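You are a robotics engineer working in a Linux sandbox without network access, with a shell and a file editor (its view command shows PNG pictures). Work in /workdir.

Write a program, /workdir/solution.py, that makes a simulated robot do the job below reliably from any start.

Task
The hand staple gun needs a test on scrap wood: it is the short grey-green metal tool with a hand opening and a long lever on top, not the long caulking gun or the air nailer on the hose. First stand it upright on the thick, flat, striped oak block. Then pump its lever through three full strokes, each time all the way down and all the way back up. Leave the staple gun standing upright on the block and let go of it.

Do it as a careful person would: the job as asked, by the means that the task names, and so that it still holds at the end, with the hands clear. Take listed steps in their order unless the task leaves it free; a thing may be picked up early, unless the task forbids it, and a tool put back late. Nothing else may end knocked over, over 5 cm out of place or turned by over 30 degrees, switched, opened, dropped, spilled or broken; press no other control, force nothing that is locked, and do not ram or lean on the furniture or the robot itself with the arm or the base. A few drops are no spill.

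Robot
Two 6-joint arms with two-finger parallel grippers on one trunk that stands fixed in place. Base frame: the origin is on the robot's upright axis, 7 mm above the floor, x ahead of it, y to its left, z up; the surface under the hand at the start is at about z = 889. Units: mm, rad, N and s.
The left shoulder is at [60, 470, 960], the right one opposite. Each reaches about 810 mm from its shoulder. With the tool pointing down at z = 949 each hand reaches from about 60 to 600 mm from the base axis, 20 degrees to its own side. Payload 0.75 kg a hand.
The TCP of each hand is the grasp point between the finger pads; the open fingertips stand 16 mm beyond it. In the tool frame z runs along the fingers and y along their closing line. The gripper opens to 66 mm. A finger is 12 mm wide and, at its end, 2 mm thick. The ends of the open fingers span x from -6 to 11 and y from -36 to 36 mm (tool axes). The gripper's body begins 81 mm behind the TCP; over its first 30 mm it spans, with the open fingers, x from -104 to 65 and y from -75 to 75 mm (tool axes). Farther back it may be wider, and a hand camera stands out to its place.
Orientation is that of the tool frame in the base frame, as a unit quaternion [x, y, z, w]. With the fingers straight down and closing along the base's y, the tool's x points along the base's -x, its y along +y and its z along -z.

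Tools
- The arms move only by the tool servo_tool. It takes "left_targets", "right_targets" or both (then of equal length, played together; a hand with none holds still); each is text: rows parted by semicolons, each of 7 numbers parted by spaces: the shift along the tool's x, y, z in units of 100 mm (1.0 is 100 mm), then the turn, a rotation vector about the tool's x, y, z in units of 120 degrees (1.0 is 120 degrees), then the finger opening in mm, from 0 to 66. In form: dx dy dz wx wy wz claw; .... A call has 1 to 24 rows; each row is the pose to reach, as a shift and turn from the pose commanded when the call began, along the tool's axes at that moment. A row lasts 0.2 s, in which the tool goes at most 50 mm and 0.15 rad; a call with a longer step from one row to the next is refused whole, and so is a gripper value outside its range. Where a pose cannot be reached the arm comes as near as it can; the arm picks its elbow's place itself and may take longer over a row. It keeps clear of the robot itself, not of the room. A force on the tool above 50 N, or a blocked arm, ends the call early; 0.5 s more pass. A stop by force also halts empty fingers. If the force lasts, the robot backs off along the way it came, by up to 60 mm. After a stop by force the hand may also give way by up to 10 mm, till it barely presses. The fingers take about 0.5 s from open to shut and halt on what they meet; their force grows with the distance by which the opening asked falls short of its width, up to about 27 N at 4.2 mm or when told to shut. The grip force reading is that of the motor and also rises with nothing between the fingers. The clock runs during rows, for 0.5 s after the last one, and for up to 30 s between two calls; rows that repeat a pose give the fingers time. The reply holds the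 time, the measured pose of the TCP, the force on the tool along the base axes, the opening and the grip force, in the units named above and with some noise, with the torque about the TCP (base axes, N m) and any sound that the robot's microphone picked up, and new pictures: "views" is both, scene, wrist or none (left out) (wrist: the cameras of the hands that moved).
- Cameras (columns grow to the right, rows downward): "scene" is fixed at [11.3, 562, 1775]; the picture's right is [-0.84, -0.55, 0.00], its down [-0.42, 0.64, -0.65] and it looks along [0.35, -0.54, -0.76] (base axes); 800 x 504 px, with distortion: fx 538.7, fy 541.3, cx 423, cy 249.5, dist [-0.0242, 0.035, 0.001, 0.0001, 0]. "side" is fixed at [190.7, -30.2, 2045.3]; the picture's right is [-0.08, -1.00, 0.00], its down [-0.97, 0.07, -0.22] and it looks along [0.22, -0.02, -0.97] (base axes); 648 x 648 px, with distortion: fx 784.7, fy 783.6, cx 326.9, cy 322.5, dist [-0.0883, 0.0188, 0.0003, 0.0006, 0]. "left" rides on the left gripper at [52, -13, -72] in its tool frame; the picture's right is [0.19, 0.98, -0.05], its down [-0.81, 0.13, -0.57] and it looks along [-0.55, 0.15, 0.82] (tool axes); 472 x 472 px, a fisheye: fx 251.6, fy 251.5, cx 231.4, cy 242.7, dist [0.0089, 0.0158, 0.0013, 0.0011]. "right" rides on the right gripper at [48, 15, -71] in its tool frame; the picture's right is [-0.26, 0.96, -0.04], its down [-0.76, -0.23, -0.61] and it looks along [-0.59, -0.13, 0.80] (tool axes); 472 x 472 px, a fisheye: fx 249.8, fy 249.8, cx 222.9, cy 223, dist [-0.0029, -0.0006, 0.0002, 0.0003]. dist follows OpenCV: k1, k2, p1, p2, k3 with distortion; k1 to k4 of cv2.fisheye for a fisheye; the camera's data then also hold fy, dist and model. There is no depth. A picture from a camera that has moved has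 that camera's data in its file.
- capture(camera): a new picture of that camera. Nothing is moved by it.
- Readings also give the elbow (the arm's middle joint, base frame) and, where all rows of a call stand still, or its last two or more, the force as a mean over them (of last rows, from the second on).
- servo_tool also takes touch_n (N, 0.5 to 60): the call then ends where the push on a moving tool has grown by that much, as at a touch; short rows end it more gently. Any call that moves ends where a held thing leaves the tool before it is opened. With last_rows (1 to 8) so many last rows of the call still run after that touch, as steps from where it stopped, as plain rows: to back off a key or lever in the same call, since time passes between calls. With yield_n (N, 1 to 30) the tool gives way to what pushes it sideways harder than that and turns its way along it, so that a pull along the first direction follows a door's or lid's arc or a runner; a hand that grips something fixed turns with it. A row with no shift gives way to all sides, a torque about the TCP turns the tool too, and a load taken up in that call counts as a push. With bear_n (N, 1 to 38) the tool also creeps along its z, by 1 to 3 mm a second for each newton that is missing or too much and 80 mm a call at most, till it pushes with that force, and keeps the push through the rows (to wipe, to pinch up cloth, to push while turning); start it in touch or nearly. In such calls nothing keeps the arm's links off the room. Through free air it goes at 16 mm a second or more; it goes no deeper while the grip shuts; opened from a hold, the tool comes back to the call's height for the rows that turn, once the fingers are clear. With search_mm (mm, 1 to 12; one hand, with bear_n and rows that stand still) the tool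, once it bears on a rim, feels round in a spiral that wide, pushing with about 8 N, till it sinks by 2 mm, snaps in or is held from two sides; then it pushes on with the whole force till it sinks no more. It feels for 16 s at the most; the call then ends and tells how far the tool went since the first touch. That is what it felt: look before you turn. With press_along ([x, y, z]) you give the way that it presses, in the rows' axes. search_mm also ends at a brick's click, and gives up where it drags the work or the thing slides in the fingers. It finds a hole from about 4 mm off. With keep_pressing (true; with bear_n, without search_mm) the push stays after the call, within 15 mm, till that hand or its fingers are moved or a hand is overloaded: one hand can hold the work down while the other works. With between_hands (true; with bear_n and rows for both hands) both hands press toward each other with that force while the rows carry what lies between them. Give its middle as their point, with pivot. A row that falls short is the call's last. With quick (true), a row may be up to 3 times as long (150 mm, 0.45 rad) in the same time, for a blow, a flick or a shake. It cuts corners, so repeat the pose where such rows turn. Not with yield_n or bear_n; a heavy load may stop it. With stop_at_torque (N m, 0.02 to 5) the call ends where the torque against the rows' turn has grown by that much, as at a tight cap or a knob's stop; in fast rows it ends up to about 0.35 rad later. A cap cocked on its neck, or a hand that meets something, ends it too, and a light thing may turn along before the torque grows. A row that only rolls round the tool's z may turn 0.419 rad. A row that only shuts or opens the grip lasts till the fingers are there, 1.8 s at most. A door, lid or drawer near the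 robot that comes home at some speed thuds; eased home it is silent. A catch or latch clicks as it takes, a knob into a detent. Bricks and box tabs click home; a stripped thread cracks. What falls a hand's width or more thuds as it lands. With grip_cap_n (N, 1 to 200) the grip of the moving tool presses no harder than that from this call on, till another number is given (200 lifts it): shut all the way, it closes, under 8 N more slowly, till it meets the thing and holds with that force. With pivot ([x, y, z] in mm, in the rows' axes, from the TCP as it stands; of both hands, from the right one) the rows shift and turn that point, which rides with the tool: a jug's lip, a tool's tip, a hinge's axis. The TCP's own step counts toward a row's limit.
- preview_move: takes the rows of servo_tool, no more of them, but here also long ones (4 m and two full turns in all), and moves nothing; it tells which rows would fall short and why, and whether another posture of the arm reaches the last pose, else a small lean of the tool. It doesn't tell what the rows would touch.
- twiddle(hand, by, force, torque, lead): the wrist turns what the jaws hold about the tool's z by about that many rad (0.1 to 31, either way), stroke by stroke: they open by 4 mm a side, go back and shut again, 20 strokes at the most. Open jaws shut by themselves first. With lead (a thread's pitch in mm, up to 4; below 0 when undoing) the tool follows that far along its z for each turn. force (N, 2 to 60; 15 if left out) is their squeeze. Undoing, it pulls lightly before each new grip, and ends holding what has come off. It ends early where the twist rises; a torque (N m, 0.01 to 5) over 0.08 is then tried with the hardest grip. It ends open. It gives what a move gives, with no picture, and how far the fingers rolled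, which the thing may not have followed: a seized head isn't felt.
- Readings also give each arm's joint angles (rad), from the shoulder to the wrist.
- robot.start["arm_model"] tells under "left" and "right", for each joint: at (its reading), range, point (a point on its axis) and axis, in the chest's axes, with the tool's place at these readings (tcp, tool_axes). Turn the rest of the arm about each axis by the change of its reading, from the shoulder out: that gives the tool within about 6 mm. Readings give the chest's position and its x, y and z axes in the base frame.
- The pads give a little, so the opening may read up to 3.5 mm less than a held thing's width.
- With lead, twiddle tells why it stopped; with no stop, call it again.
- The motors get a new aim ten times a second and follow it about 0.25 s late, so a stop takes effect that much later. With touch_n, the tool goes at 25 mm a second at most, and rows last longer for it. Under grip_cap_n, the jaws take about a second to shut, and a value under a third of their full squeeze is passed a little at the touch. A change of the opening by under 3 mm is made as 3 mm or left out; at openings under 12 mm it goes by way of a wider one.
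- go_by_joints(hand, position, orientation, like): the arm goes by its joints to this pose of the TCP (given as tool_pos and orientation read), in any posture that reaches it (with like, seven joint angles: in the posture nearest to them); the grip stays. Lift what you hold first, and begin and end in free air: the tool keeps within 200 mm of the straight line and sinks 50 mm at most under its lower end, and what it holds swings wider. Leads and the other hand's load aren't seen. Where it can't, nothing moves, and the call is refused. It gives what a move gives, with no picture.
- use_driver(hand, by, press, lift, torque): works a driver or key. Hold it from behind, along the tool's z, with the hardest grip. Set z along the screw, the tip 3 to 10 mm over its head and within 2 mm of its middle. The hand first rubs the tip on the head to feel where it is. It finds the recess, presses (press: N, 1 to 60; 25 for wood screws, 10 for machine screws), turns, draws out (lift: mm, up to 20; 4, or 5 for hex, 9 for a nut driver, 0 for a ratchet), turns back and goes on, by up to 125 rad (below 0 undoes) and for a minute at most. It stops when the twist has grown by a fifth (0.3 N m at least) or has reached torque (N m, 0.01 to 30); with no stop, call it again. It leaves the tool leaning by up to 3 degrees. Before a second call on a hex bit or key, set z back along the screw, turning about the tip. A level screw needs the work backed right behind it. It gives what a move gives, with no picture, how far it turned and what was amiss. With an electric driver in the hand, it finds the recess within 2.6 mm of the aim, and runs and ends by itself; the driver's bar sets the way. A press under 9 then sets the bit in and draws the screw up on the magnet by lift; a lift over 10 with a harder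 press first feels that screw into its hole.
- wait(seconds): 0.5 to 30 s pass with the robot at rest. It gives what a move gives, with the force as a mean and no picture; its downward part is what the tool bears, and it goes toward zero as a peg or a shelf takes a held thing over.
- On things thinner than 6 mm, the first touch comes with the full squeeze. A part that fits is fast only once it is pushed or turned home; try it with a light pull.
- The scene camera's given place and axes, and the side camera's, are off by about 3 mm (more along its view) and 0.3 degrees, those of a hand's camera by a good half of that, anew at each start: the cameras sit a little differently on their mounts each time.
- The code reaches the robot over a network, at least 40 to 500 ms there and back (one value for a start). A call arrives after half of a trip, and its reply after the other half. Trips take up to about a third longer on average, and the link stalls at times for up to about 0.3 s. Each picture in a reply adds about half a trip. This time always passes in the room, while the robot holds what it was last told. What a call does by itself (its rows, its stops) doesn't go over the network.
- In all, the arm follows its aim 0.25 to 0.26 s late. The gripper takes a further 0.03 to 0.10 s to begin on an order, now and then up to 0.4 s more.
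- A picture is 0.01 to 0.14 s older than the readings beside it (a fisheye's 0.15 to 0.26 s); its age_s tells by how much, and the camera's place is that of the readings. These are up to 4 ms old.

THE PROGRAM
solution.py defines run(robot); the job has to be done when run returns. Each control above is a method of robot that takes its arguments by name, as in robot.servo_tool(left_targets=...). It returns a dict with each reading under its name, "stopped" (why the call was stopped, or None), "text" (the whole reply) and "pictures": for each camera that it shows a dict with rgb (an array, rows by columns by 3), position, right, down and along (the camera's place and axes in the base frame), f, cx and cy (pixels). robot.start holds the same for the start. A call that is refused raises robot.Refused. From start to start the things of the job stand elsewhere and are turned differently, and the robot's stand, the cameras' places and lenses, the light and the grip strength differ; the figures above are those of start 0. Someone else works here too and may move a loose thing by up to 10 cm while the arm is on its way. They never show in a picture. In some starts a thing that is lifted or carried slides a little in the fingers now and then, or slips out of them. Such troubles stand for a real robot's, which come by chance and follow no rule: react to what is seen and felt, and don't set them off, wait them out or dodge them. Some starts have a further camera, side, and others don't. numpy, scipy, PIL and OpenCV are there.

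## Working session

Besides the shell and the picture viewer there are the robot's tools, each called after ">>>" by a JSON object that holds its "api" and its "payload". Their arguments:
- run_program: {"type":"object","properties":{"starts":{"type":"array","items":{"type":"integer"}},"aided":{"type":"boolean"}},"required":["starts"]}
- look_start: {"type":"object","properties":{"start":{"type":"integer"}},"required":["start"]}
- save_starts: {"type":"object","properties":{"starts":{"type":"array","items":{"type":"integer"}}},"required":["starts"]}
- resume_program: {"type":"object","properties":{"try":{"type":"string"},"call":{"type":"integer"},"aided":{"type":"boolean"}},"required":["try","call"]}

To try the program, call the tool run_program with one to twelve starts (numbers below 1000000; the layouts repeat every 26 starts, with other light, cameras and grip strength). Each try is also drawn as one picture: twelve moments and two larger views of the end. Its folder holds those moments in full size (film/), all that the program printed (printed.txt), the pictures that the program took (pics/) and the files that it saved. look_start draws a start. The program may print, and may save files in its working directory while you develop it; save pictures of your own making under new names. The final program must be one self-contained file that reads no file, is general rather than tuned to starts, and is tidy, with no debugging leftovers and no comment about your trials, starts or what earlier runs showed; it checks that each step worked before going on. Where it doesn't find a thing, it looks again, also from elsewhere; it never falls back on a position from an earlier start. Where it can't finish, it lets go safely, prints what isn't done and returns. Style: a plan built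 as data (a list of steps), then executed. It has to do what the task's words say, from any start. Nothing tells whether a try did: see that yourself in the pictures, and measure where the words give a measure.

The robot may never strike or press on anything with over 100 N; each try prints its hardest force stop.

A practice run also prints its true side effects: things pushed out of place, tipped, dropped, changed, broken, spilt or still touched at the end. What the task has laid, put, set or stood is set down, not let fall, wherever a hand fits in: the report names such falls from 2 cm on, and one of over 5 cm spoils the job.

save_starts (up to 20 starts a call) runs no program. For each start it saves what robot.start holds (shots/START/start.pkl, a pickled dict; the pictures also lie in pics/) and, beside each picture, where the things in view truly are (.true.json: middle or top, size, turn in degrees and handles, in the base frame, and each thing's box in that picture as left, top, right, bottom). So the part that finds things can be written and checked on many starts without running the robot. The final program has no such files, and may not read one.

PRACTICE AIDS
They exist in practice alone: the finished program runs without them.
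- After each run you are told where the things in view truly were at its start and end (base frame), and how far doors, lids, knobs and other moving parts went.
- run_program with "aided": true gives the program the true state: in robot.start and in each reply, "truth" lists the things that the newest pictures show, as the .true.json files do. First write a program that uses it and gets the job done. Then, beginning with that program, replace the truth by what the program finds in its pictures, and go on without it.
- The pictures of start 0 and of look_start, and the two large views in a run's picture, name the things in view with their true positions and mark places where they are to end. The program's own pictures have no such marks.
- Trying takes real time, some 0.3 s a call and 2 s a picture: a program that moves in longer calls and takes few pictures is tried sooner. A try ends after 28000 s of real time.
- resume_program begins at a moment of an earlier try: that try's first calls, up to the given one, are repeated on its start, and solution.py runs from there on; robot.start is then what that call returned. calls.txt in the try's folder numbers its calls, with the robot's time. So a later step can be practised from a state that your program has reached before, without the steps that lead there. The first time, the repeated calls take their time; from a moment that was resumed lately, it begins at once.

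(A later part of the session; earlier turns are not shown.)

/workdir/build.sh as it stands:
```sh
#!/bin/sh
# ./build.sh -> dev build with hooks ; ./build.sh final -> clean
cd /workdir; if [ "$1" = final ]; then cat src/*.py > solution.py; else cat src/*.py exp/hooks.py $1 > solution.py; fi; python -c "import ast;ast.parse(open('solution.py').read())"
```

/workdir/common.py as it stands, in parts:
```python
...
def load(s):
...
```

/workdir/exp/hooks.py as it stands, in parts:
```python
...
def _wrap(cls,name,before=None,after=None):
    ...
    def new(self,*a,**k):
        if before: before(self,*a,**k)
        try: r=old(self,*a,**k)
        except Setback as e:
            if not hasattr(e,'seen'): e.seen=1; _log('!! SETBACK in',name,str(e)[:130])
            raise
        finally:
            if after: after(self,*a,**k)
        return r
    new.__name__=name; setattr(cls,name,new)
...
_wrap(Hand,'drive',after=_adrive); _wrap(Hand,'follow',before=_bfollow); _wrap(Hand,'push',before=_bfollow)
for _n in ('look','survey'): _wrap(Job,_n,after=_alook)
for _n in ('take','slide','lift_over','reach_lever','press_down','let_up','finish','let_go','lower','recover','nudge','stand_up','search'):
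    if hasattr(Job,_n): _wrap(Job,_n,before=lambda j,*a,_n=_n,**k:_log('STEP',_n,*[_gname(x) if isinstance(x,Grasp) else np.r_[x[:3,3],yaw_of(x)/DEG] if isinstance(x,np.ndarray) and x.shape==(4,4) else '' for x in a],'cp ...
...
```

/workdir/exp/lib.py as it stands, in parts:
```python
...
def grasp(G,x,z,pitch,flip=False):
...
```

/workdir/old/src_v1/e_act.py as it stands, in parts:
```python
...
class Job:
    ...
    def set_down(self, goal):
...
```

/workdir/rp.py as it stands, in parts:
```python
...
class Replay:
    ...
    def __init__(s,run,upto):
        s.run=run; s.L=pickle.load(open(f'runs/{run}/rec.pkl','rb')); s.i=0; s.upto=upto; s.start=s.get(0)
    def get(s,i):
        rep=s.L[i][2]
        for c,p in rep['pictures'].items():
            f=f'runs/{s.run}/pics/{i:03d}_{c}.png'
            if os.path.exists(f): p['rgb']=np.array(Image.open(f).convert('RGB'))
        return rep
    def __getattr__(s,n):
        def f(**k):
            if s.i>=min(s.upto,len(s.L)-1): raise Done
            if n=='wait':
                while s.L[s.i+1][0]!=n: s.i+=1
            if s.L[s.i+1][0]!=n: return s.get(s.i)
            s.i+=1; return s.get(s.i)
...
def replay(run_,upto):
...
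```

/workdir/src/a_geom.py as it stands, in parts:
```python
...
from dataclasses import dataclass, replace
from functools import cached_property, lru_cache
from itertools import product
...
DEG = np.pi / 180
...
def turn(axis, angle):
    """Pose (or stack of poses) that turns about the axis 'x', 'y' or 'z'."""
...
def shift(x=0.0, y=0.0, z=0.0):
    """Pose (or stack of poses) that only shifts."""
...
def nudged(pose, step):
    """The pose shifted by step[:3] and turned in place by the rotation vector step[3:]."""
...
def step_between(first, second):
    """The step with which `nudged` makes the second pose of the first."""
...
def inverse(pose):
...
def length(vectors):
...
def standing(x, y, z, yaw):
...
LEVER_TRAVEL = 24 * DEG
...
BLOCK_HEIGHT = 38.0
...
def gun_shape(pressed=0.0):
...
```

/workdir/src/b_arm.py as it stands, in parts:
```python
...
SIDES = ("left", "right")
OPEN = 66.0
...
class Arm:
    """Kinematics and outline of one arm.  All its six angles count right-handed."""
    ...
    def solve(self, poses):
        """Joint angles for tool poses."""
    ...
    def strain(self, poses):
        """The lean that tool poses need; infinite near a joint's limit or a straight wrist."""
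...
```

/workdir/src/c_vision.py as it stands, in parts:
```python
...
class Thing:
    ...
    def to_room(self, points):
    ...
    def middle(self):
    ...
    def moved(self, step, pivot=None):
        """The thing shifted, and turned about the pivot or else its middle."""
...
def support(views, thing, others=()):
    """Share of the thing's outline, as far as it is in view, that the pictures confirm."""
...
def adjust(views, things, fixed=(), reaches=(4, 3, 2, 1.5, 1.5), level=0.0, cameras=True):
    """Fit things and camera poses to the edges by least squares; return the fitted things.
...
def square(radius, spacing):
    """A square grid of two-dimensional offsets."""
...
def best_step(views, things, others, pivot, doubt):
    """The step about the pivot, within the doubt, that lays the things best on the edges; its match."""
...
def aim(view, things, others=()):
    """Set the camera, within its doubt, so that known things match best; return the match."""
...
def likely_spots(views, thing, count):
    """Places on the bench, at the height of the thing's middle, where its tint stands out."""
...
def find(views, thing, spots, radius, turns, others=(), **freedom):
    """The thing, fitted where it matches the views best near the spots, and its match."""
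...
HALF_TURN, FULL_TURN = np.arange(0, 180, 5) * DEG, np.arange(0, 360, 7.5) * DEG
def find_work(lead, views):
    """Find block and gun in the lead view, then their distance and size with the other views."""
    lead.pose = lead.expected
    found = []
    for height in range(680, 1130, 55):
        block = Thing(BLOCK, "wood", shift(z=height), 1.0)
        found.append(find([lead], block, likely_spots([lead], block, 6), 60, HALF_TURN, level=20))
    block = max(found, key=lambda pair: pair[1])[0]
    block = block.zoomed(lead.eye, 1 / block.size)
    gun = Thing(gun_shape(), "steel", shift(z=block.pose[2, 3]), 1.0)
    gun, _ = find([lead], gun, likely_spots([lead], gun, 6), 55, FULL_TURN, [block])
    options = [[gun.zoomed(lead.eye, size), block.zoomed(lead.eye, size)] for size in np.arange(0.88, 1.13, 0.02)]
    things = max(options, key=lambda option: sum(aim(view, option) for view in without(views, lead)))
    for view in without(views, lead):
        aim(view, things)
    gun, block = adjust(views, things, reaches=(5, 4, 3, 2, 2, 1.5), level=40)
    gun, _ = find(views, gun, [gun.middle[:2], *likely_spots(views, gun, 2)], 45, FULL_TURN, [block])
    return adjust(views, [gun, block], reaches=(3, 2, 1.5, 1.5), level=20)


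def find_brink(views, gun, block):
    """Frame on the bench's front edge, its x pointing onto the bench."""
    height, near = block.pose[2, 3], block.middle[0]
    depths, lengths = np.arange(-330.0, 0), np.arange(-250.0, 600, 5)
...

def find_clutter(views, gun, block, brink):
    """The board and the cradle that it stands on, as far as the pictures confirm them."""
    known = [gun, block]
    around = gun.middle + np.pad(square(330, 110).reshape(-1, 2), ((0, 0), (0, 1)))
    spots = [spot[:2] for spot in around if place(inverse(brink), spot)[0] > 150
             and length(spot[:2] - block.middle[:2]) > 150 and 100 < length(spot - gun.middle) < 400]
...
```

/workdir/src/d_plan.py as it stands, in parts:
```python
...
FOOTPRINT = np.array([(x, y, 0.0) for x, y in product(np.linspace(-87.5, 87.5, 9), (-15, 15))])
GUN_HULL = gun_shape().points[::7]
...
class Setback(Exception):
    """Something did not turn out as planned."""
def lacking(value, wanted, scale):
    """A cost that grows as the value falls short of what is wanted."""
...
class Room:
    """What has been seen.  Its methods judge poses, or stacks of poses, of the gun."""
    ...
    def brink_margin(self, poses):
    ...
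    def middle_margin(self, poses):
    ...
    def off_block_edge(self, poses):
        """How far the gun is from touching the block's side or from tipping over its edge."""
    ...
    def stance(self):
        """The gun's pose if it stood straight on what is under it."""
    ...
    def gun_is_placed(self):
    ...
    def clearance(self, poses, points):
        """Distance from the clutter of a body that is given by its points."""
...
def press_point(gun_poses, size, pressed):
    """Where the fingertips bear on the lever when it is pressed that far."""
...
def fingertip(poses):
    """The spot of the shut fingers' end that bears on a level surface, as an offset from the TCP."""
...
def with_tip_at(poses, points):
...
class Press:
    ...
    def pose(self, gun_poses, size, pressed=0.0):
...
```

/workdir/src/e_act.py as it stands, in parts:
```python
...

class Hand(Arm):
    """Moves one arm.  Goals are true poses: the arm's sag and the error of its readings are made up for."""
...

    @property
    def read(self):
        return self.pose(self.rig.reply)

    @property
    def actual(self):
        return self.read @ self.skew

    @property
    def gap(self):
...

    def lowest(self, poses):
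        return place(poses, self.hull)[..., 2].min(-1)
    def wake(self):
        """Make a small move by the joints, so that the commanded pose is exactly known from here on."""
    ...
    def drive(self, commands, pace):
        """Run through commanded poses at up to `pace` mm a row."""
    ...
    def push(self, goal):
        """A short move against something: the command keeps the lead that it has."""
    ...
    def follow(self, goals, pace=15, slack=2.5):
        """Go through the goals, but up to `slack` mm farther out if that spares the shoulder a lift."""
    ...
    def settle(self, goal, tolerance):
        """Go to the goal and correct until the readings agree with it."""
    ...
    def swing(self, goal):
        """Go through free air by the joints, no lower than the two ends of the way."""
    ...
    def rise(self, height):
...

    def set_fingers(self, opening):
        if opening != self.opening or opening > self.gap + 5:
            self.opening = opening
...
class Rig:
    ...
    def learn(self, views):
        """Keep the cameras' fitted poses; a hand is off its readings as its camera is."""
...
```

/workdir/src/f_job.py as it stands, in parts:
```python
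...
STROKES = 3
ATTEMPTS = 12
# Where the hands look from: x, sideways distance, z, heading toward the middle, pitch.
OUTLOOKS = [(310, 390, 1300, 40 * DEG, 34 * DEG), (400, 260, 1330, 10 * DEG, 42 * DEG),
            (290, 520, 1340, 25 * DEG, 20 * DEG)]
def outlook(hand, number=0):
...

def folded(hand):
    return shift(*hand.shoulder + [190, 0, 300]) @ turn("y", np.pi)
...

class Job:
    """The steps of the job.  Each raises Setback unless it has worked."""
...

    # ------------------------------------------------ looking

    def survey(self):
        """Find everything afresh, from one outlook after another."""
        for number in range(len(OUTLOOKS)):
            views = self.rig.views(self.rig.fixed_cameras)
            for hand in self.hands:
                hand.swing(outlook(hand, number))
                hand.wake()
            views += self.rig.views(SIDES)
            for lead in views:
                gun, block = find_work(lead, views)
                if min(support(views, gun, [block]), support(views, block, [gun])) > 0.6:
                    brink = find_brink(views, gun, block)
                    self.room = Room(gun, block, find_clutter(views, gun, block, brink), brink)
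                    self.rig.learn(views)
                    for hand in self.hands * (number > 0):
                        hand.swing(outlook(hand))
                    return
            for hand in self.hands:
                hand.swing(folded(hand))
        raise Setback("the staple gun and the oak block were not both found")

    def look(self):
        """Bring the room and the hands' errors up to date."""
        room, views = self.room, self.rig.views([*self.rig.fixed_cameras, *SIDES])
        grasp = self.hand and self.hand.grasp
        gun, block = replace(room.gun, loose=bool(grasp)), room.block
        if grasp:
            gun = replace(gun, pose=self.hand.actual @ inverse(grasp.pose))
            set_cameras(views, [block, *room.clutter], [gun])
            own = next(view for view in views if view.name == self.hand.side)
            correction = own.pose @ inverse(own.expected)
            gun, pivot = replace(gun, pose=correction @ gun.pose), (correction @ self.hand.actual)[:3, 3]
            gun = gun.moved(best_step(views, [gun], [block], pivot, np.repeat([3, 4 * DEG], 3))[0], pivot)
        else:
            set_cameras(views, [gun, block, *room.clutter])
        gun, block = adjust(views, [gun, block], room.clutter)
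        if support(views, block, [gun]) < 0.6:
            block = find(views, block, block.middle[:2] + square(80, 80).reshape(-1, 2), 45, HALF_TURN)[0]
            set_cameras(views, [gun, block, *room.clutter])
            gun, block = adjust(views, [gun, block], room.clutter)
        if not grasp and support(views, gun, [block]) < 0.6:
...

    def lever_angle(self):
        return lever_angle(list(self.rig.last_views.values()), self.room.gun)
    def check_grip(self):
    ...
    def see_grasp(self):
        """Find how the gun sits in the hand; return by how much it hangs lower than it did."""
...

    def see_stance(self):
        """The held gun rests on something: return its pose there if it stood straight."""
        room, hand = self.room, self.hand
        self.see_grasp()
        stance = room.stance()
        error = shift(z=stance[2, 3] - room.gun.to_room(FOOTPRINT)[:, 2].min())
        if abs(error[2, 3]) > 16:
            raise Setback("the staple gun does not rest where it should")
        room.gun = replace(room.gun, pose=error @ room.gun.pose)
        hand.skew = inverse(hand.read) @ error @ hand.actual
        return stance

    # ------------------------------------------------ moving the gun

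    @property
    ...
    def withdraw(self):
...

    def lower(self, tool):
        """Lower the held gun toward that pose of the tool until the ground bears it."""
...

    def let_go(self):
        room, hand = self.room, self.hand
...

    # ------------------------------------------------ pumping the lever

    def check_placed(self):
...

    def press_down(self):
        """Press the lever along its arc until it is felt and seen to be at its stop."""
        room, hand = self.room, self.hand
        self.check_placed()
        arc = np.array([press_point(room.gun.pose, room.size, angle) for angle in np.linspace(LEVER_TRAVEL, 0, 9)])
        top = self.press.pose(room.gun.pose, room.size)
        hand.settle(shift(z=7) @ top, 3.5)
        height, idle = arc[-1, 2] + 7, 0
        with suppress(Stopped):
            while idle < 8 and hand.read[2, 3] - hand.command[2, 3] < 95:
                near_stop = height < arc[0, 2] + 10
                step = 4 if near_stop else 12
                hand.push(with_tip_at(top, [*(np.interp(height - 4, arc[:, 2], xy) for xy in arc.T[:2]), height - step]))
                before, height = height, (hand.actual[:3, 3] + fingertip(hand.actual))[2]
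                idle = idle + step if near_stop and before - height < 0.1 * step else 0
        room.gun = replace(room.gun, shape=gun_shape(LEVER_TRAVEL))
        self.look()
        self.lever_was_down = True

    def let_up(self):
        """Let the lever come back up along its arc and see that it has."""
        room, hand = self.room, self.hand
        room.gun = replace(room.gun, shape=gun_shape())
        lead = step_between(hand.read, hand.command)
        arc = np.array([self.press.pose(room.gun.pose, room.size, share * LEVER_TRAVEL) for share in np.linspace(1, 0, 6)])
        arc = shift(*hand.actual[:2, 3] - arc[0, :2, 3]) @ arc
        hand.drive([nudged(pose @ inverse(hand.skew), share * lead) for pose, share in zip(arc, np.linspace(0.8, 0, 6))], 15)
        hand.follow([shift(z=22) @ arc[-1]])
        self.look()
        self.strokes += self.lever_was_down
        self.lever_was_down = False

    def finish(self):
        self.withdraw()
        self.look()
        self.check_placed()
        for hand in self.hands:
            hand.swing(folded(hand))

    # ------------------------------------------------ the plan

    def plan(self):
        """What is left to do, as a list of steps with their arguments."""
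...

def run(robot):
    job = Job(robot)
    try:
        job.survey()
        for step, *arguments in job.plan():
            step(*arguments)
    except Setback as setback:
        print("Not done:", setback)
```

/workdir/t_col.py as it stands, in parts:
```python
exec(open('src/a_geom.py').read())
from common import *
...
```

View /workdir/v/a.png

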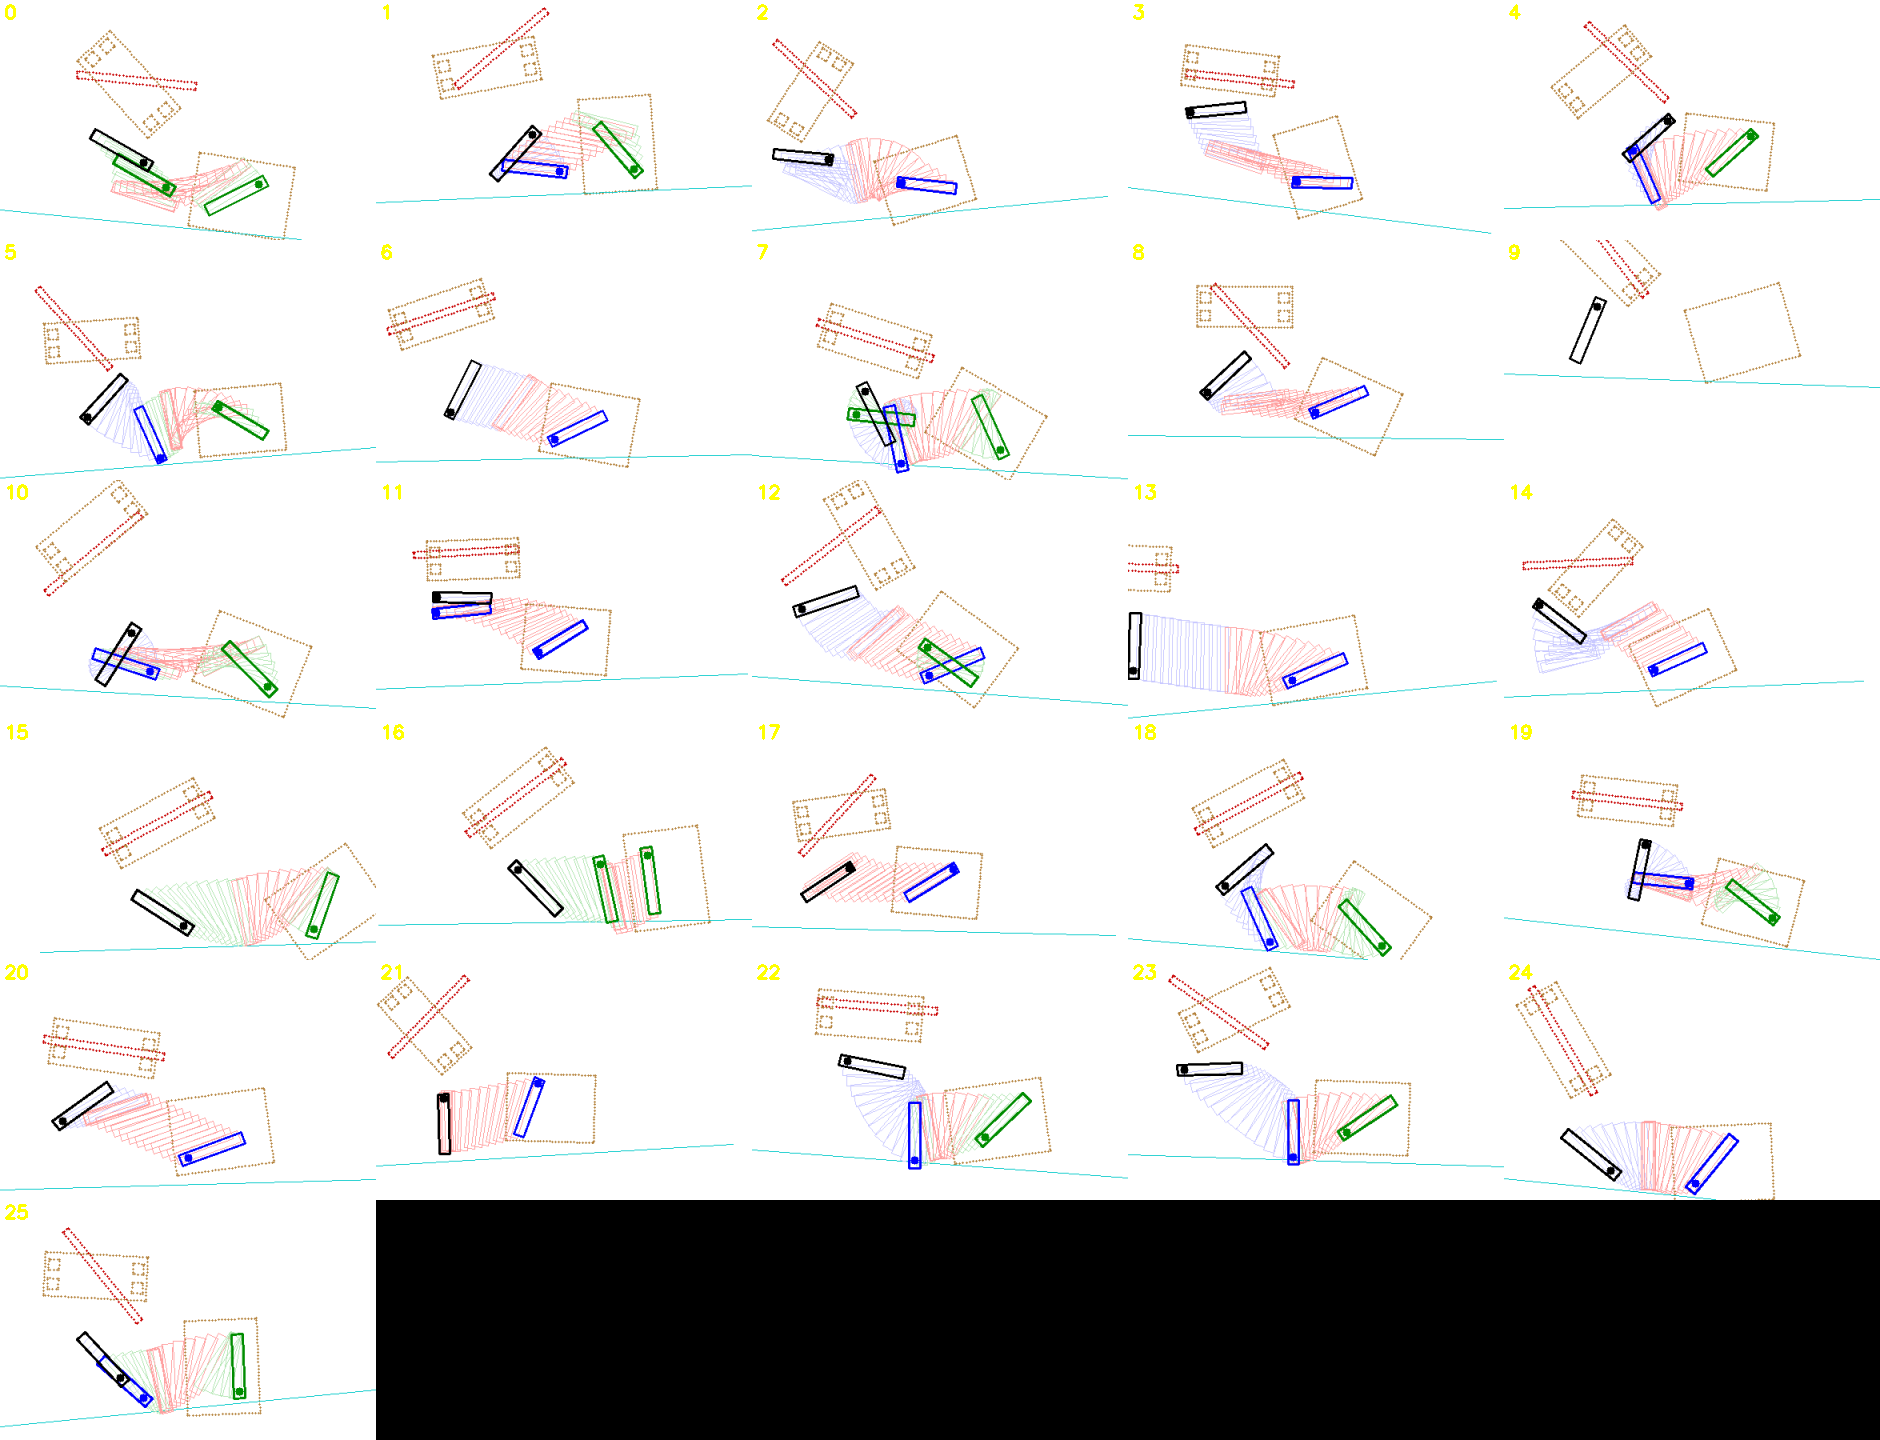

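```bash
cd /workdir && ls runs/016_start0/pics | grep png | head -16 | tr '\n' ' '; head -12 runs/016_start0/calls.txt; python -c "
import pickle;L=pickle.load(open('runs/016_start0/rec.pkl','rb'));print([(i,l[0]) for i,l in enumerate(L[:12])]); print(L[2][2]['text'][-200:], L[2][2]['pictures']['scene'].keys())"
```

```text
000_left.png 000_right.png 000_scene.png 000_side.png 002_scene.png 003_side.png 010_left.png 011_right.png 017_scene.png 018_side.png 019_left.png 020_right.png 023_scene.png 024_side.png 025_left.png 026_right.png 1 1.1 s wait
2 1.3 s capture
3 1.6 s capture
4 5.3 s servo_tool
5 6.3 s go_by_joints
6 9.9 s servo_tool
7 10.9 s go_by_joints
8 12.1 s wait
9 12.2 s capture
10 12.5 s capture
11 47.2 s servo_tool
12 51.7 s servo_tool
[(0, 'start'), (1, 'wait'), (2, 'capture'), (3, 'capture'), (4, 'servo_tool'), (5, 'go_by_joints'), (6, 'servo_tool'), (7, 'go_by_joints'), (8, 'wait'), (9, 'capture'), (10, 'capture'), (11, 'servo_tool')]
taken dict_keys(['position', 'right', 'down', 'along', 'f', 'cx', 'cy', 'fy', 'dist', 'model', 'age_s'])
```

```bash
cd /workdir && python - <<'E'
s=open('rp.py').read()
s=s.replace("s.start=s.get(0)","s.F=dict(zip([i for i,l in enumerate(s.L) if l[0]=='capture'],[f for f in sorted(glob.glob(f'runs/{run}/pics/*.png'),key=lambda f:int(os.path.basename(f).split('_')[0])) if '/000_' not in f])); s.start=s.get(0)")
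s=s.replace("f=f'runs/{s.run}/pics/{i:03d}_{c}.png'","f=s.F.get(i,f'runs/{s.run}/pics/{i:03d}_{c}.png'); assert c in os.path.basename(f)")
open('rp.py','w').write(s)
E
time python rp.py 016_start0 132
```

```text
[[   0.46    0.89    0.01  407.45]
 [  -0.88    0.46   -0.07 -202.97]
 [  -0.07    0.02    1.    930.71]
 [   0.      0.      0.      1.  ]] 1.0466808508011407 [1.   0.99 1.01] {'name': 'staple gun', 'centre': [407.0, -200.0, 990.0], 'size': [184.0, 32.0, 121.0], 'yaw': -61.0, 'tilt': 2, 'foot_top_z': [929.0, 1051.0], 'handles': [[397.0, -184.0, 1010.0]]}
real	0m39.699s
user	0m39.061s
sys	0m0.596s
```

View /workdir/v/a.png

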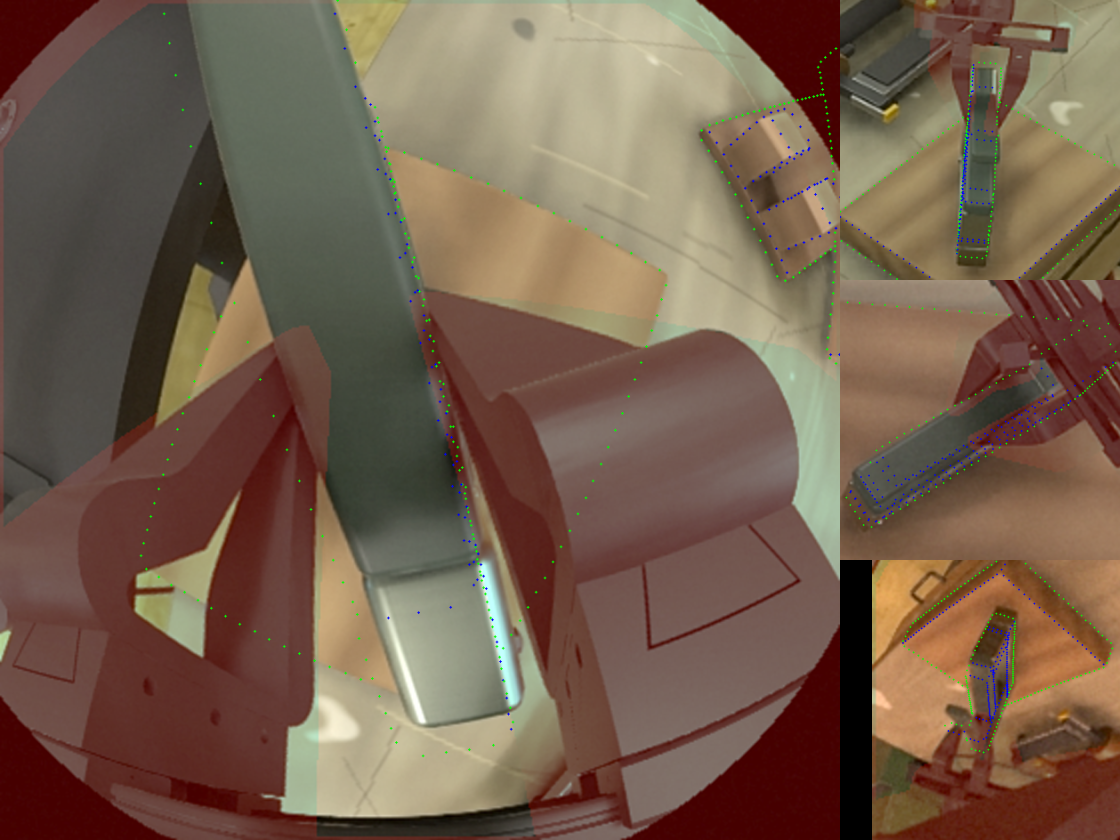

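```bash
cd /workdir && mkdir -p old/src_v2 && cp src/*.py old/src_v2/ && python - <<'E'
from dev import *
st,_=load(0)
a=Arm(st,'left'); print(a.limits)
for d,p in (([190,0,300],0),([190,0,300],20),([210,0,300],15),([170,0,300],25)):
    print(a.solve(shift(*a.shoulder+d)@turn('y',np.pi-p*DEG)))
for s in (0,1,5,9,22,15):
    st,_=load(s); print(s,st['left_tool_pos'],st['right_tool_pos'],Arm(st,'left').shoulder)
E
```

```text
[[-3.05  3.05]
 [-1.82  1.22]
 [ 0.03  3.11]
 [-3.05  3.05]
 [-1.83  2.2 ]
 [-3.05  3.05]]
[ 0.   -0.32  1.18  0.    2.28  0.  ]
[ 0.   -0.54  1.38  0.    1.95  0.  ]
[ 0.   -0.43  1.29  0.    2.02  0.  ]
[ 0.   -0.65  1.46  0.    1.89  0.  ]
0 [300.0, 469.6, 1157.6] [299.8, -469.7, 1157.9] [ 60.  470.  960.1]
1 [300.7, 469.5, 1192.6] [261.5, -127.2, 1195.2] [ 59.9 469.9 959.9]
5 [317.1, 729.9, 1073.8] [276.4, -88.9, 1083.5] [ 60.  469.8 960.1]
9 [300.5, 470.5, 1157.2] [300.3, -470.2, 1157.1] [ 60.1 469.9 960. ]
22 [300.2, 470.0, 1157.3] [269.6, -108.4, 1183.3] [ 59.9 470.  959.9]
15 [300.3, 469.9, 1157.4] [300.6, -470.6, 1157.4] [ 59.8 470.  960.1]
```

```bash
cd /workdir && python - <<'E'
p='src/a_geom.py'; s=open(p).read()
s=s.replace("from functools import cached_property, lru_cache","from functools import cached_property, lru_cache, wraps")
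open(p,'w').write(s)

p='src/e_act.py'; s=open(p).read()
s=s.replace('''class Hand(Arm):''','''def resumed(move):
    """Take a move up again a few times if it is stopped: the joints' friction alone can do that."""
    @wraps(move)
    def persisting(*arguments):
        for _ in range(3):
            with suppress(Stopped):
                return move(*arguments)
        return move(*arguments)
    return persisting


class Hand(Arm):''')
for n in ('settle','swing','rise','set_fingers'):
    s=s.replace("    def %s(self"%n,"    @resumed\n    def %s(self"%n)
s=s.replace("if opening != self.opening or opening > self.gap + 5:","if opening != self.opening or not opening - 5 < self.gap < opening + 40:")
open(p,'w').write(s)

p='src/c_vision.py'; s=open(p).read()
s=s.replace('''def find_brink(''','''def around(thing):
    """Spots to which the thing may have been moved."""
    return thing.middle[:2] + square(80, 80).reshape(-1, 2)


def set_cameras(views, things, others=()):
    for view in views:
        view.pose = view.expected
        if view.on_hand and things:
            aim(view, things, others)


def find_work_again(views, gun, block):
    """Find block and gun when their size and the bench's height are known."""
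    set_cameras(views, [])
    block, _ = find(views, block, around(block), 45, HALF_TURN)
    set_cameras(views, [block])
    block, = adjust(views, [block])
    found = []
    for height in block.pose[2, 3] + np.array([0, BLOCK_HEIGHT * block.size]):
        trial = replace(gun, shape=gun_shape(), pose=shift(z=height), loose=False)
        found.append(find(views, trial, [*around(gun), *likely_spots(views, trial, 4)], 45, FULL_TURN, [block]))
    gun, _ = max(found, key=itemgetter(1))
    set_cameras(views, [gun, block])
    return adjust(views, [gun, block])


def find_brink(''')
s=s.replace("block = max(found, key=lambda pair: pair[1])[0]","block, _ = max(found, key=itemgetter(1))")
s=s.replace("""    around = gun.middle + np.pad(square(330, 110).reshape(-1, 2), ((0, 0), (0, 1)))
    spots = [spot[:2] for spot in around if""","""    grid = gun.middle + np.pad(square(330, 110).reshape(-1, 2), ((0, 0), (0, 1)))
    spots = [spot[:2] for spot in grid if""")
open(p,'w').write(s)

p='src/f_job.py'; s=open(p).read()
def sub(a,b,new):
    global s
    i=s.index(a); j=s.index(b,i) if b else len(s)
    s=s[:i]+new+s[j:]
sub("def folded(hand):","class Job:",'''def aside(hand):
    """A pose in which the hand hides nothing from the fixed cameras."""
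    outward = standing(*hand.shoulder, np.sign(hand.shoulder[1]) * 35 * DEG)
    return outward @ shift(240, 0, 260) @ turn("y", 165 * DEG)


''')
sub("    def survey(self):","    def lever_angle(self):",'''    def survey(self):
        """Find everything afresh, from one outlook after another."""
        for number in range(len(OUTLOOKS)):
            for hand in self.hands:
                hand.swing(aside(hand))
            views = self.rig.views(self.rig.fixed_cameras)
            for hand in self.hands:
                hand.swing(outlook(hand, number))
                hand.wake()
            views += self.rig.views(SIDES)
            findings = (find_work(lead, views) for lead in views)
            for gun, block in [find_work_again(views, self.room.gun, self.room.block)] if self.room else findings:
                if min(support(views, gun, [block]), support(views, block, [gun])) > 0.6:
                    brink = self.room.brink if self.room else find_brink(views, gun, block)
                    self.room = Room(gun, block, find_clutter(views, gun, block, brink), brink)
                    self.rig.learn(views)
                    for hand in self.hands * (number > 0):
                        hand.swing(outlook(hand))
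                    return
        raise Setback("the staple gun and the oak block were not both found")

    def fit(self, views, gun, block):
        """Fit cameras, gun and block, starting from these poses; return the two with their supports."""
        clutter = self.room.clutter
        if gun.loose:
            set_cameras(views, [block, *clutter], [gun])
            own = next(view for view in views if view.name == self.hand.side)
            correction = own.pose @ inverse(own.expected)
            gun, pivot = replace(gun, pose=correction @ gun.pose), (correction @ self.hand.actual)[:3, 3]
            gun = gun.moved(best_step(views, [gun], [block], pivot, np.repeat([3, 4 * DEG], 3))[0], pivot)
        else:
            set_cameras(views, [gun, block, *clutter])
        gun, block = adjust(views, [gun, block], clutter)
        return gun, block, [support(views, gun, [block]), support(views, block, [gun])]

    def look(self):
        """Bring the room and the hands' errors up to date."""
        room, views = self.room, self.rig.views([*self.rig.fixed_cameras, *SIDES])
        gun, block = replace(room.gun, loose=False), room.block
        if self.holding:
            gun = replace(gun, pose=self.hand.actual @ inverse(self.hand.grasp.pose), loose=True)
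        guesses, fitted = [(gun, block)], self.fit(views, gun, block)
        if fitted[2][0] < 0.7 and not gun.loose:
            set_cameras(views, [block, *room.clutter])
            guesses.append((find(views, gun, around(gun), 45, FULL_TURN, [block])[0], block))
        if fitted[2][1] < 0.75:
            set_cameras(views, [])
            guesses.append((gun, find(views, block, around(block), 45, HALF_TURN, [gun])[0]))
        if len(guesses) > 1:
            fitted = self.fit(views, *max(guesses, key=lambda guess: sum(self.fit(views, *guess)[2])))
        if min(fitted[2]) < 0.45:
            raise Setback("the staple gun or the block is not where it was")
        room.gun, room.block = fitted[:2]
        self.rig.learn(views)

''')
s=s.replace('''    # ------------------------------------------------ looking
''','''    @property
    def holding(self):
        return bool(self.hand and self.hand.grasp)

    # ------------------------------------------------ looking
''')
sub("    def see_stance(self):","    # ------------------------------------------------ moving the gun",'''    def see_stance(self):
        """The held gun rests on something, which settles its height and all but a large pitch."""
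        room, hand = self.room, self.hand
        self.see_grasp()
        pitch = np.clip(-room.gun.pose[2, 0], -4 * DEG, 4 * DEG)
        gun = room.gun.moved(np.r_[0, 0, 0, -pitch * room.gun.pose[:3, 1]], hand.actual[:3, 3])
        error = room.stance()[2, 3] - gun.to_room(FOOTPRINT)[:, 2].min()
        if abs(error) > 16:
            raise Setback("the staple gun does not rest where it should")
        room.gun = replace(gun, pose=shift(z=error) @ gun.pose)
        hand.grasp = replace(hand.grasp, pose=inverse(room.gun.pose) @ hand.actual)
        return room.stance()

''')
sub("    def let_go(self):","    # ------------------------------------------------ pumping",'''    def set_down(self):
        """Set the held gun down at the nearest place where it stands safely."""
        room, hand = self.room, self.hand
        self.check_grip()
        room.gun = replace(room.gun, pose=hand.actual @ inverse(hand.grasp.pose))
        ways = shift(*square(120, 8).reshape(-1, 2).T)
        poses, tools = ways @ room.gun.pose, ways @ hand.actual
        costs = (length(ways[:, :2, 3]) / 20 + lacking(room.off_block_edge(poses), 8, 2) + hand.strain(tools) / DEG
                 + lacking(room.brink_margin(poses), 40, 5)
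                 + lacking(room.clearance(poses, GUN_HULL * room.size), 10, 4)
                 + 100 * (room.middle_margin(poses) > 0) * (poses[:, 2, 3] < room.block_top - 8))
        best = np.argmin(costs)
        if length(ways[best, :2, 3]) > 0:
            hand.follow([tools[best]], 7, np.inf)
        room.gun = replace(room.gun, pose=poses[best])
        self.lower(shift(z=room.stance()[2, 3] - poses[best, 2, 3]) @ tools[best])

    def let_go(self):
        room, hand = self.room, self.hand
        hand.grasp = None
        hand.set_fingers(OPEN)
        room.gun = replace(room.gun, pose=room.stance())
        hand.rise(self.safe_height)

''')
s=s.replace("    def lower(self, tool):","    @resumed\n    def lower(self, tool):")
sub("    def press_down(self):","    # ------------------------------------------------ the plan",'''    def press_down(self):
        """Press the lever until it is felt or seen to be at its stop."""
        room = self.room
        self.check_placed()
        self.hand.settle(shift(z=7) @ self.press.pose(room.gun.pose, room.size), 3.5)
        self.lever_was_down = abs(self.bear_down()) < 4
        room.gun = replace(room.gun, shape=gun_shape(LEVER_TRAVEL))
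        if not self.lever_was_down:
            self.look()
            if self.lever_angle() < LEVER_TRAVEL - 3 * DEG:
                raise Setback("the lever did not go all the way down")
            self.lever_was_down = True

    @resumed
    def bear_down(self):
        """Push along the lever's arc until it yields no more; return how far above its stop that is."""
        room, hand = self.room, self.hand
        arc = np.array([press_point(room.gun.pose, room.size, angle) for angle in np.linspace(LEVER_TRAVEL, 0, 9)])
        tool, idle = self.press.pose(room.gun.pose, room.size), 0
        while idle < (3 if hand.force < 42 else 1) and hand.read[2, 3] - hand.command[2, 3] < 95:
            tip = hand.tip
            if tip[2] < arc[0, 2] - 12:
                raise Setback("the fingers have slipped off the lever")
            near_stop = tip[2] < arc[0, 2] + 11
            step, care = (3, 0.2) if near_stop else (10, 0.8)
            astray = [np.interp(tip[2] - 4, arc[:, 2], values) for values in arc.T[:2]] - tip[:2]
            hand.push(with_tip_at(tool, tip + [*care * astray, -step]))
            idle = idle + 1 if near_stop and tip[2] - hand.tip[2] < 0.35 else 0
        return hand.tip[2] - arc[0, 2]

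    @resumed
    def let_up(self):
        """Let the lever come back up along its arc and see that it has."""
        room, hand = self.room, self.hand
        room.gun = replace(room.gun, shape=gun_shape())
        arc = [self.press.pose(room.gun.pose, room.size, angle) for angle in np.linspace(LEVER_TRAVEL, 0, 7)]
        ahead = [hand.actual] + [pose for pose in arc if pose[2, 3] > hand.actual[2, 3] + 4]
        leads = np.linspace(0.7 * step_between(hand.read, hand.command), 0, len(ahead))
        hand.drive([nudged(pose @ inverse(hand.skew), lead) for pose, lead in zip(ahead, leads)], 9)
        hand.settle(shift(z=24) @ arc[-1], 10)
        self.look()
        if self.lever_angle() > 3 * DEG:
            raise Setback("the lever did not come back up")
        self.count_stroke()

    def count_stroke(self):
        self.strokes += self.lever_was_down
        self.lever_was_down = False

    def finish(self):
        self.withdraw()
        self.look()
        self.check_placed()

    def get_clear(self):
        """Whatever was going on, leave the gun standing and take the hand away."""
        if self.holding:
            with suppress(Setback):
                self.set_down()
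            self.let_go()
        self.withdraw()
        self.count_stroke()

''')
sub("def run(robot):",None,'''def run(robot):
    job = Job(robot)
    for _ in range(ATTEMPTS):
        try:
            job.get_clear()
            job.survey()
            for step, *arguments in job.plan():
                step(*arguments)
            return
        except Setback as setback:
            reason = setback
    with suppress(Setback):
        job.get_clear()
    placed = job.room and job.room.gun_is_placed()
    print(f"Not done: {reason}. The staple gun was {'last' if placed else 'not'} seen standing on the block; "
          f"{job.strokes} of {STROKES} strokes were made.")
''')
s=s.replace("ATTEMPTS = 12","ATTEMPTS = 6")
open(p,'w').write(s)

p='src/e_act.py'; s=open(p).read()
s=s.replace('''    def lowest(self''','''    @property
    def force(self):
        return length(self.rig.reply[self.side + "_wrist_force"])

    @property
    def tip(self):
        return self.actual[:3, 3] + fingertip(self.actual)

    def lowest(self''')
open(p,'w').write(s)
p='exp/hooks.py'; s=open(p).read()
s=s.replace("'recover','nudge'","'get_clear','set_down','bear_down'")
s=s.replace("for _n in ('look','survey')","_wrap(Job,'plan')\nfor _n in ('look','survey')")
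s=s.replace("    finally:\n        if type(robot)","    finally:\n        print(' / '.join(l.strip().replace('!! SETBACK in ','').replace('did not get there: ','')[:75] for l in open('log.txt') if '!!' in l)[:700])\n        if type(robot)")
open(p,'w').write(s)
E
cat > lg.sh <<'E'
#!/bin/sh
# lg.sh RUN [from to]
sed -E 's/ +/ /g; s/\[ /[/g; s/ \]/]/g; s/\.([] ])/\1/g; s/ lev -?0\.0$//; s/ r-?0.0 p-?0.0//; s/ cpu [0-9]+//' /workdir/runs/$1/log.txt | awk -v a=${2:-0} -v b=${3:-99999} '($1+0>=a && $1+0<=b) || $1!~/^[0-9]+$/' | awk '{i=index($0,"| T"); if(i){t=substr($0,i); if(t==p) $0=substr($0,1,i-1); p=t}; print}'
E
./build.sh && timeout 500 python - <<'E'
from rp import *
j,r=replay('016_start0',400); print(r.i,j.strokes)
E
```

```text
Traceback (most recent call last):
  File "<stdin>", line 2, in <module>
  File "/workdir/rp.py", line 33, in replay
    try: run(r)
         ~~~^^^
  File "/workdir/src/f_job.py", line 335, in run
    job.survey()
    ~~~~~~~~~~^^
  File "/workdir/src/f_job.py", line 49, in survey
    hand.swing(outlook(hand, number))
    ~~~~~~~~~~^^^^^^^^^^^^^^^^^^^^^^^
  File "/workdir/src/e_act.py", line 20, in persisting
    return move(*arguments)
  File "/workdir/src/e_act.py", line 123, in swing
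    ends = self.within_reach(np.array([self.read, goal @ inverse(self.skew)]))[0]
                                       ^^^^^^^^^
  File "/workdir/src/e_act.py", line 36, in read
    return self.pose(self.rig.reply)
           ~~~~~~~~~^^^^^^^^^^^^^^^^
  File "/workdir/src/b_arm.py", line 52, in pose
    pose = shift(*reply[self.side + "_tool_pos"])
                  ~~~~~^^^^^^^^^^^^^^^^^^^^^^^^^
KeyError: 'right_tool_pos'
```

```bash
cd /workdir && sed -i "s/if s.L\[s.i+1\]\[0\]!=n: return s.get(s.i)/if s.L[s.i+1][0]!=n: return next(l[2] for l in s.L[s.i::-1] if l[0]!='capture')/" rp.py && ./build.sh && timeout 500 python - <<'E'
from rp import *
j,r=replay('016_start0',160); print(r.i,j.strokes)
E
```

```text
Traceback (most recent call last):
  File "<stdin>", line 2, in <module>
  File "/workdir/rp.py", line 33, in replay
    try: run(r)
         ~~~^^^
  File "/workdir/src/f_job.py", line 335, in run
    job.survey()
    ~~~~~~~~~~^^
  File "/workdir/src/f_job.py", line 51, in survey
    views += self.rig.views(SIDES)
             ~~~~~~~~~~~~~~^^^^^^^
  File "/workdir/src/e_act.py", line 169, in views
    view = View(name, self.robot.capture(camera=name)["pictures"][name], parts)
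                      ~~~~~~~~~~~~~~~~~~~~~~~~~~~~~~~~~~~~~~~~~~~^^^^^^
KeyError: 'left'
```

>>> {"api": "run_program", "payload": {"starts": [1,2,3,4], "aided": true}}

```text
start 1: the program ran to its end; ended at 318 s after 253 calls; force stops 1, the hardest at 50 N; side effects: none; picture: runs/017_start1/film.png
truly, at the start (base frame, mm): staple gun middle [521.0, 59.0, 942.0], turned -42.0 degrees; oak worktop offcut middle [548.0, -226.0, 902.0], turned 4.0 degrees; staple gun lever middle [500.0, 78.0, 1020.0], turned to -0.0 degrees (shut 0.0, open 24.0); caulking gun middle [627.0, 492.0, 904.0], turned 9.0 degrees; nozzle cap middle [606.0, 309.0, 910.0], turned 9.0 degrees; caulking gun rod middle [543.0, 721.0, 909.0], slid to 0.0 (shut 0.0, open 139.0)
truly, at the end (base frame, mm): staple gun middle [540.0, -225.0, 981.0], turned -139.0 degrees; oak worktop offcut middle [548.0, -226.0, 902.0], turned 4.0 degrees; staple gun lever middle [561.0, -207.0, 1059.0], turned to -0.0 degrees (shut 0.0, open 24.0)
truly, parts that move: staple gun lever turns from 0 (shut) to 24 (open) degrees: -0 at the start, -0 to 24 on the way, -0 at the end; caulking gun rod slides from 0 (shut) to 139 (open) mm: 0 at the start, 0 to 0 on the way, 0 at the end; marking bench drawer slides from 0 (shut) to 330 (open) mm: 26.5 at the start, 26.5 to 26.5 on the way, 26.5 at the end; nailer safety nose slides from 0 (shut) to 8 (open) mm: -0 at the start, -0 to -0 on the way, -0 at the end; nailer trigger slides from 0 (shut) to 7 (open) mm: -0 at the start, -0 to -0 on the way, -0 at the end; nailer magazine slides from 0 (shut) to 113 (open) mm: 0 at the start, 0 to 0 on the way, 0 at the end; nailer magazine catch slides from 0 (shut) to 3 (open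) mm: -0 at the start, -0 to -0 on the way, -0 at the end; air coupler collar slides from 0 (shut) to 6 (open) mm: -0 at the start, -0 to -0 on the way, -0 at the end
229 drive the right arm stopped in row 1 (right hand): the force on the too

start 2: the program ran to its end; ended at 562 s after 248 calls; force stops 0; side effects: stapler tipped; picture: runs/017_start2/film.png
truly, at the start (base frame, mm): staple gun middle [515.0, 303.0, 849.0], turned -96.0 degrees; oak worktop offcut middle [451.0, -31.0, 813.0], turned 107.0 degrees; staple gun lever middle [518.0, 329.0, 920.0], turned to -0.0 degrees (shut 0.0, open 24.0); nozzle cap middle [477.0, 433.0, 820.0], turned -2.0 degrees
truly, at the end (base frame, mm): staple gun middle [465.0, 113.0, 838.0], turned 179.0 degrees; oak worktop offcut middle [451.0, -32.0, 813.0], turned 107.0 degrees; staple gun lever middle [490.0, 55.0, 878.0], turned to -0.0 degrees (shut 0.0, open 24.0); work light battery release button middle [-24.0, -721.0, 962.0], slid to -0.0 (shut 0.0, open 3.0); work light battery middle [-73.0, -693.0, 962.0], turned 141.0 degrees
truly, parts that move: staple gun lever turns from 0 (shut) to 24 (open) degrees: -0 at the start, -0 to 0.1 on the way, -0 at the end; work light battery release button slides from 0 (shut) to 3 (open) mm: -0 at the start, -0 to -0 on the way, -0 at the end; marking bench drawer slides from 0 (shut) to 297 (open) mm: 0 at the start, 0 to 0 on the way, 0 at the end; caulking gun trigger turns from 0 (shut) to 24 (open) degrees: -0 at the start, -0 to -0 on the way, -0 at the end; nailer safety nose slides from 0 (shut) to 7 (open) mm: -0 at the start, -0 to -0 on the way, -0 at the end; iron heat dial turns from 0 (shut) to 270 (open) degrees: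 0 at the start, 0 to 0 on the way, 0 at the end; nailer trigger slides from 0 (shut) to 6 (open) mm: -0 at the start, -0 to -0 on the way, -0 at the end; nailer magazine slides from 0 (shut) to 102 (open) mm: 0 at the start, 0 to 0 on the way, 0 at the end
Not done: the left arm did not get there: out of reach. The staple gun was not seen standing on the block; 0 of 3 strokes were made.
71 lift_over the staple gun does not get clear over the block / 113 drive the left arm out of reach / 114 drive the left arm out of reach / 115 drive the left arm out of reach / 116 drive the left arm out of reach / 146 drive the left arm out of reach / 147 drive the left arm out of reach / 148 drive the left arm out of reach / 149 drive the left arm out of reach / 179 drive the left arm out of reach / 180 drive the left arm out of reach / 181 drive the left arm out of reach / 182 drive the left arm out of reach / 212 drive the left arm out of reach / 213 drive the left arm out of reach / 214 drive the left arm out of reach / 215 drive the left arm out of reach / 245 drive the left arm out o

start 3: the program ran to its end; ended at 240 s after 177 calls; force stops 0; side effects: none; picture: runs/017_start3/film.png
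truly, at the start (base frame, mm): staple gun middle [643.0, 203.0, 821.0], turned 96.0 degrees; oak worktop offcut middle [484.0, -78.0, 785.0], turned 17.0 degrees; staple gun lever middle [645.0, 177.0, 893.0], turned to -0.0 degrees (shut 0.0, open 24.0); nozzle cap middle [619.0, 348.0, 792.0], turned -5.0 degrees; nailer safety nose middle [618.0, -180.0, 795.0], slid to -0.0 (shut 0.0, open 8.0)
truly, at the end (base frame, mm): staple gun middle [441.0, -97.0, 857.0], turned 89.0 degrees; oak worktop offcut middle [484.0, -78.0, 785.0], turned 17.0 degrees; staple gun lever middle [441.0, -123.0, 929.0], turned to -0.0 degrees (shut 0.0, open 24.0)
truly, parts that move: staple gun lever turns from 0 (shut) to 24 (open) degrees: -0 at the start, -0 to 24 on the way, -0 at the end; nailer safety nose slides from 0 (shut) to 8 (open) mm: -0 at the start, -0 to -0 on the way, -0 at the end; iron heat dial turns from 0 (shut) to 270 (open) degrees: 0 at the start, 0 to 0 on the way, 0 at the end; marking bench drawer slides from 0 (shut) to 302 (open) mm: 0 at the start, 0 to 0 on the way, 0 at the end; caulking gun trigger turns from 0 (shut) to 24 (open) degrees: -0 at the start, -0 to -0 on the way, -0 at the end; nailer trigger slides from 0 (shut) to 7 (open) mm: -0 at the start, -0 to -0 on the way, -0 at the end; nailer magazine slides from 0 (shut) to 104 (open) mm: 0 at the start, 0 to 0 on the way, 0 at the end; nailer magazine catch slides from 0 (shut) to 3 (open) mm: -0 at the start, -0 to -0 on the way, -0 at the end

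start 4: the program ran to its end; ended at 322 s after 236 calls; force stops 0; side effects: none; picture: runs/017_start4/film.png
truly, at the start (base frame, mm): staple gun middle [566.0, 46.0, 858.0], turned -48.0 degrees; oak worktop offcut middle [526.0, -169.0, 821.0], turned 84.0 degrees; staple gun lever middle [548.0, 66.0, 932.0], turned to -0.0 degrees (shut 0.0, open 24.0)
truly, at the end (base frame, mm): staple gun middle [527.0, -180.0, 895.0], turned -50.0 degrees; oak worktop offcut middle [526.0, -169.0, 821.0], turned 84.0 degrees; staple gun lever middle [510.0, -160.0, 968.0], turned to -0.0 degrees (shut 0.0, open 24.0)
truly, parts that move: staple gun lever turns from 0 (shut) to 24 (open) degrees: -0 at the start, -0 to 24 on the way, -0 at the end; nailer safety nose slides from 0 (shut) to 8 (open) mm: -0 at the start, -0 to -0 on the way, -0 at the end; marking bench drawer slides from 0 (shut) to 307 (open) mm: 0 at the start, 0 to 0 on the way, 0 at the end; nailer trigger slides from 0 (shut) to 7 (open) mm: -0 at the start, -0 to -0 on the way, -0 at the end; nailer magazine slides from 0 (shut) to 106 (open) mm: 0 at the start, 0 to 0 on the way, 0 at the end; nailer magazine catch slides from 0 (shut) to 3 (open) mm: -0 at the start, -0 to -0 on the way, -0 at the end; air coupler collar slides from 0 (shut) to 6 (open) mm: -0 at the start, -0 to -0 on the way, -0 at the end; samples bench drawer slides from 0 (shut) to 307 (open) mm: 45 at the start, 45 to 45 on the way, 45 at the end
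```

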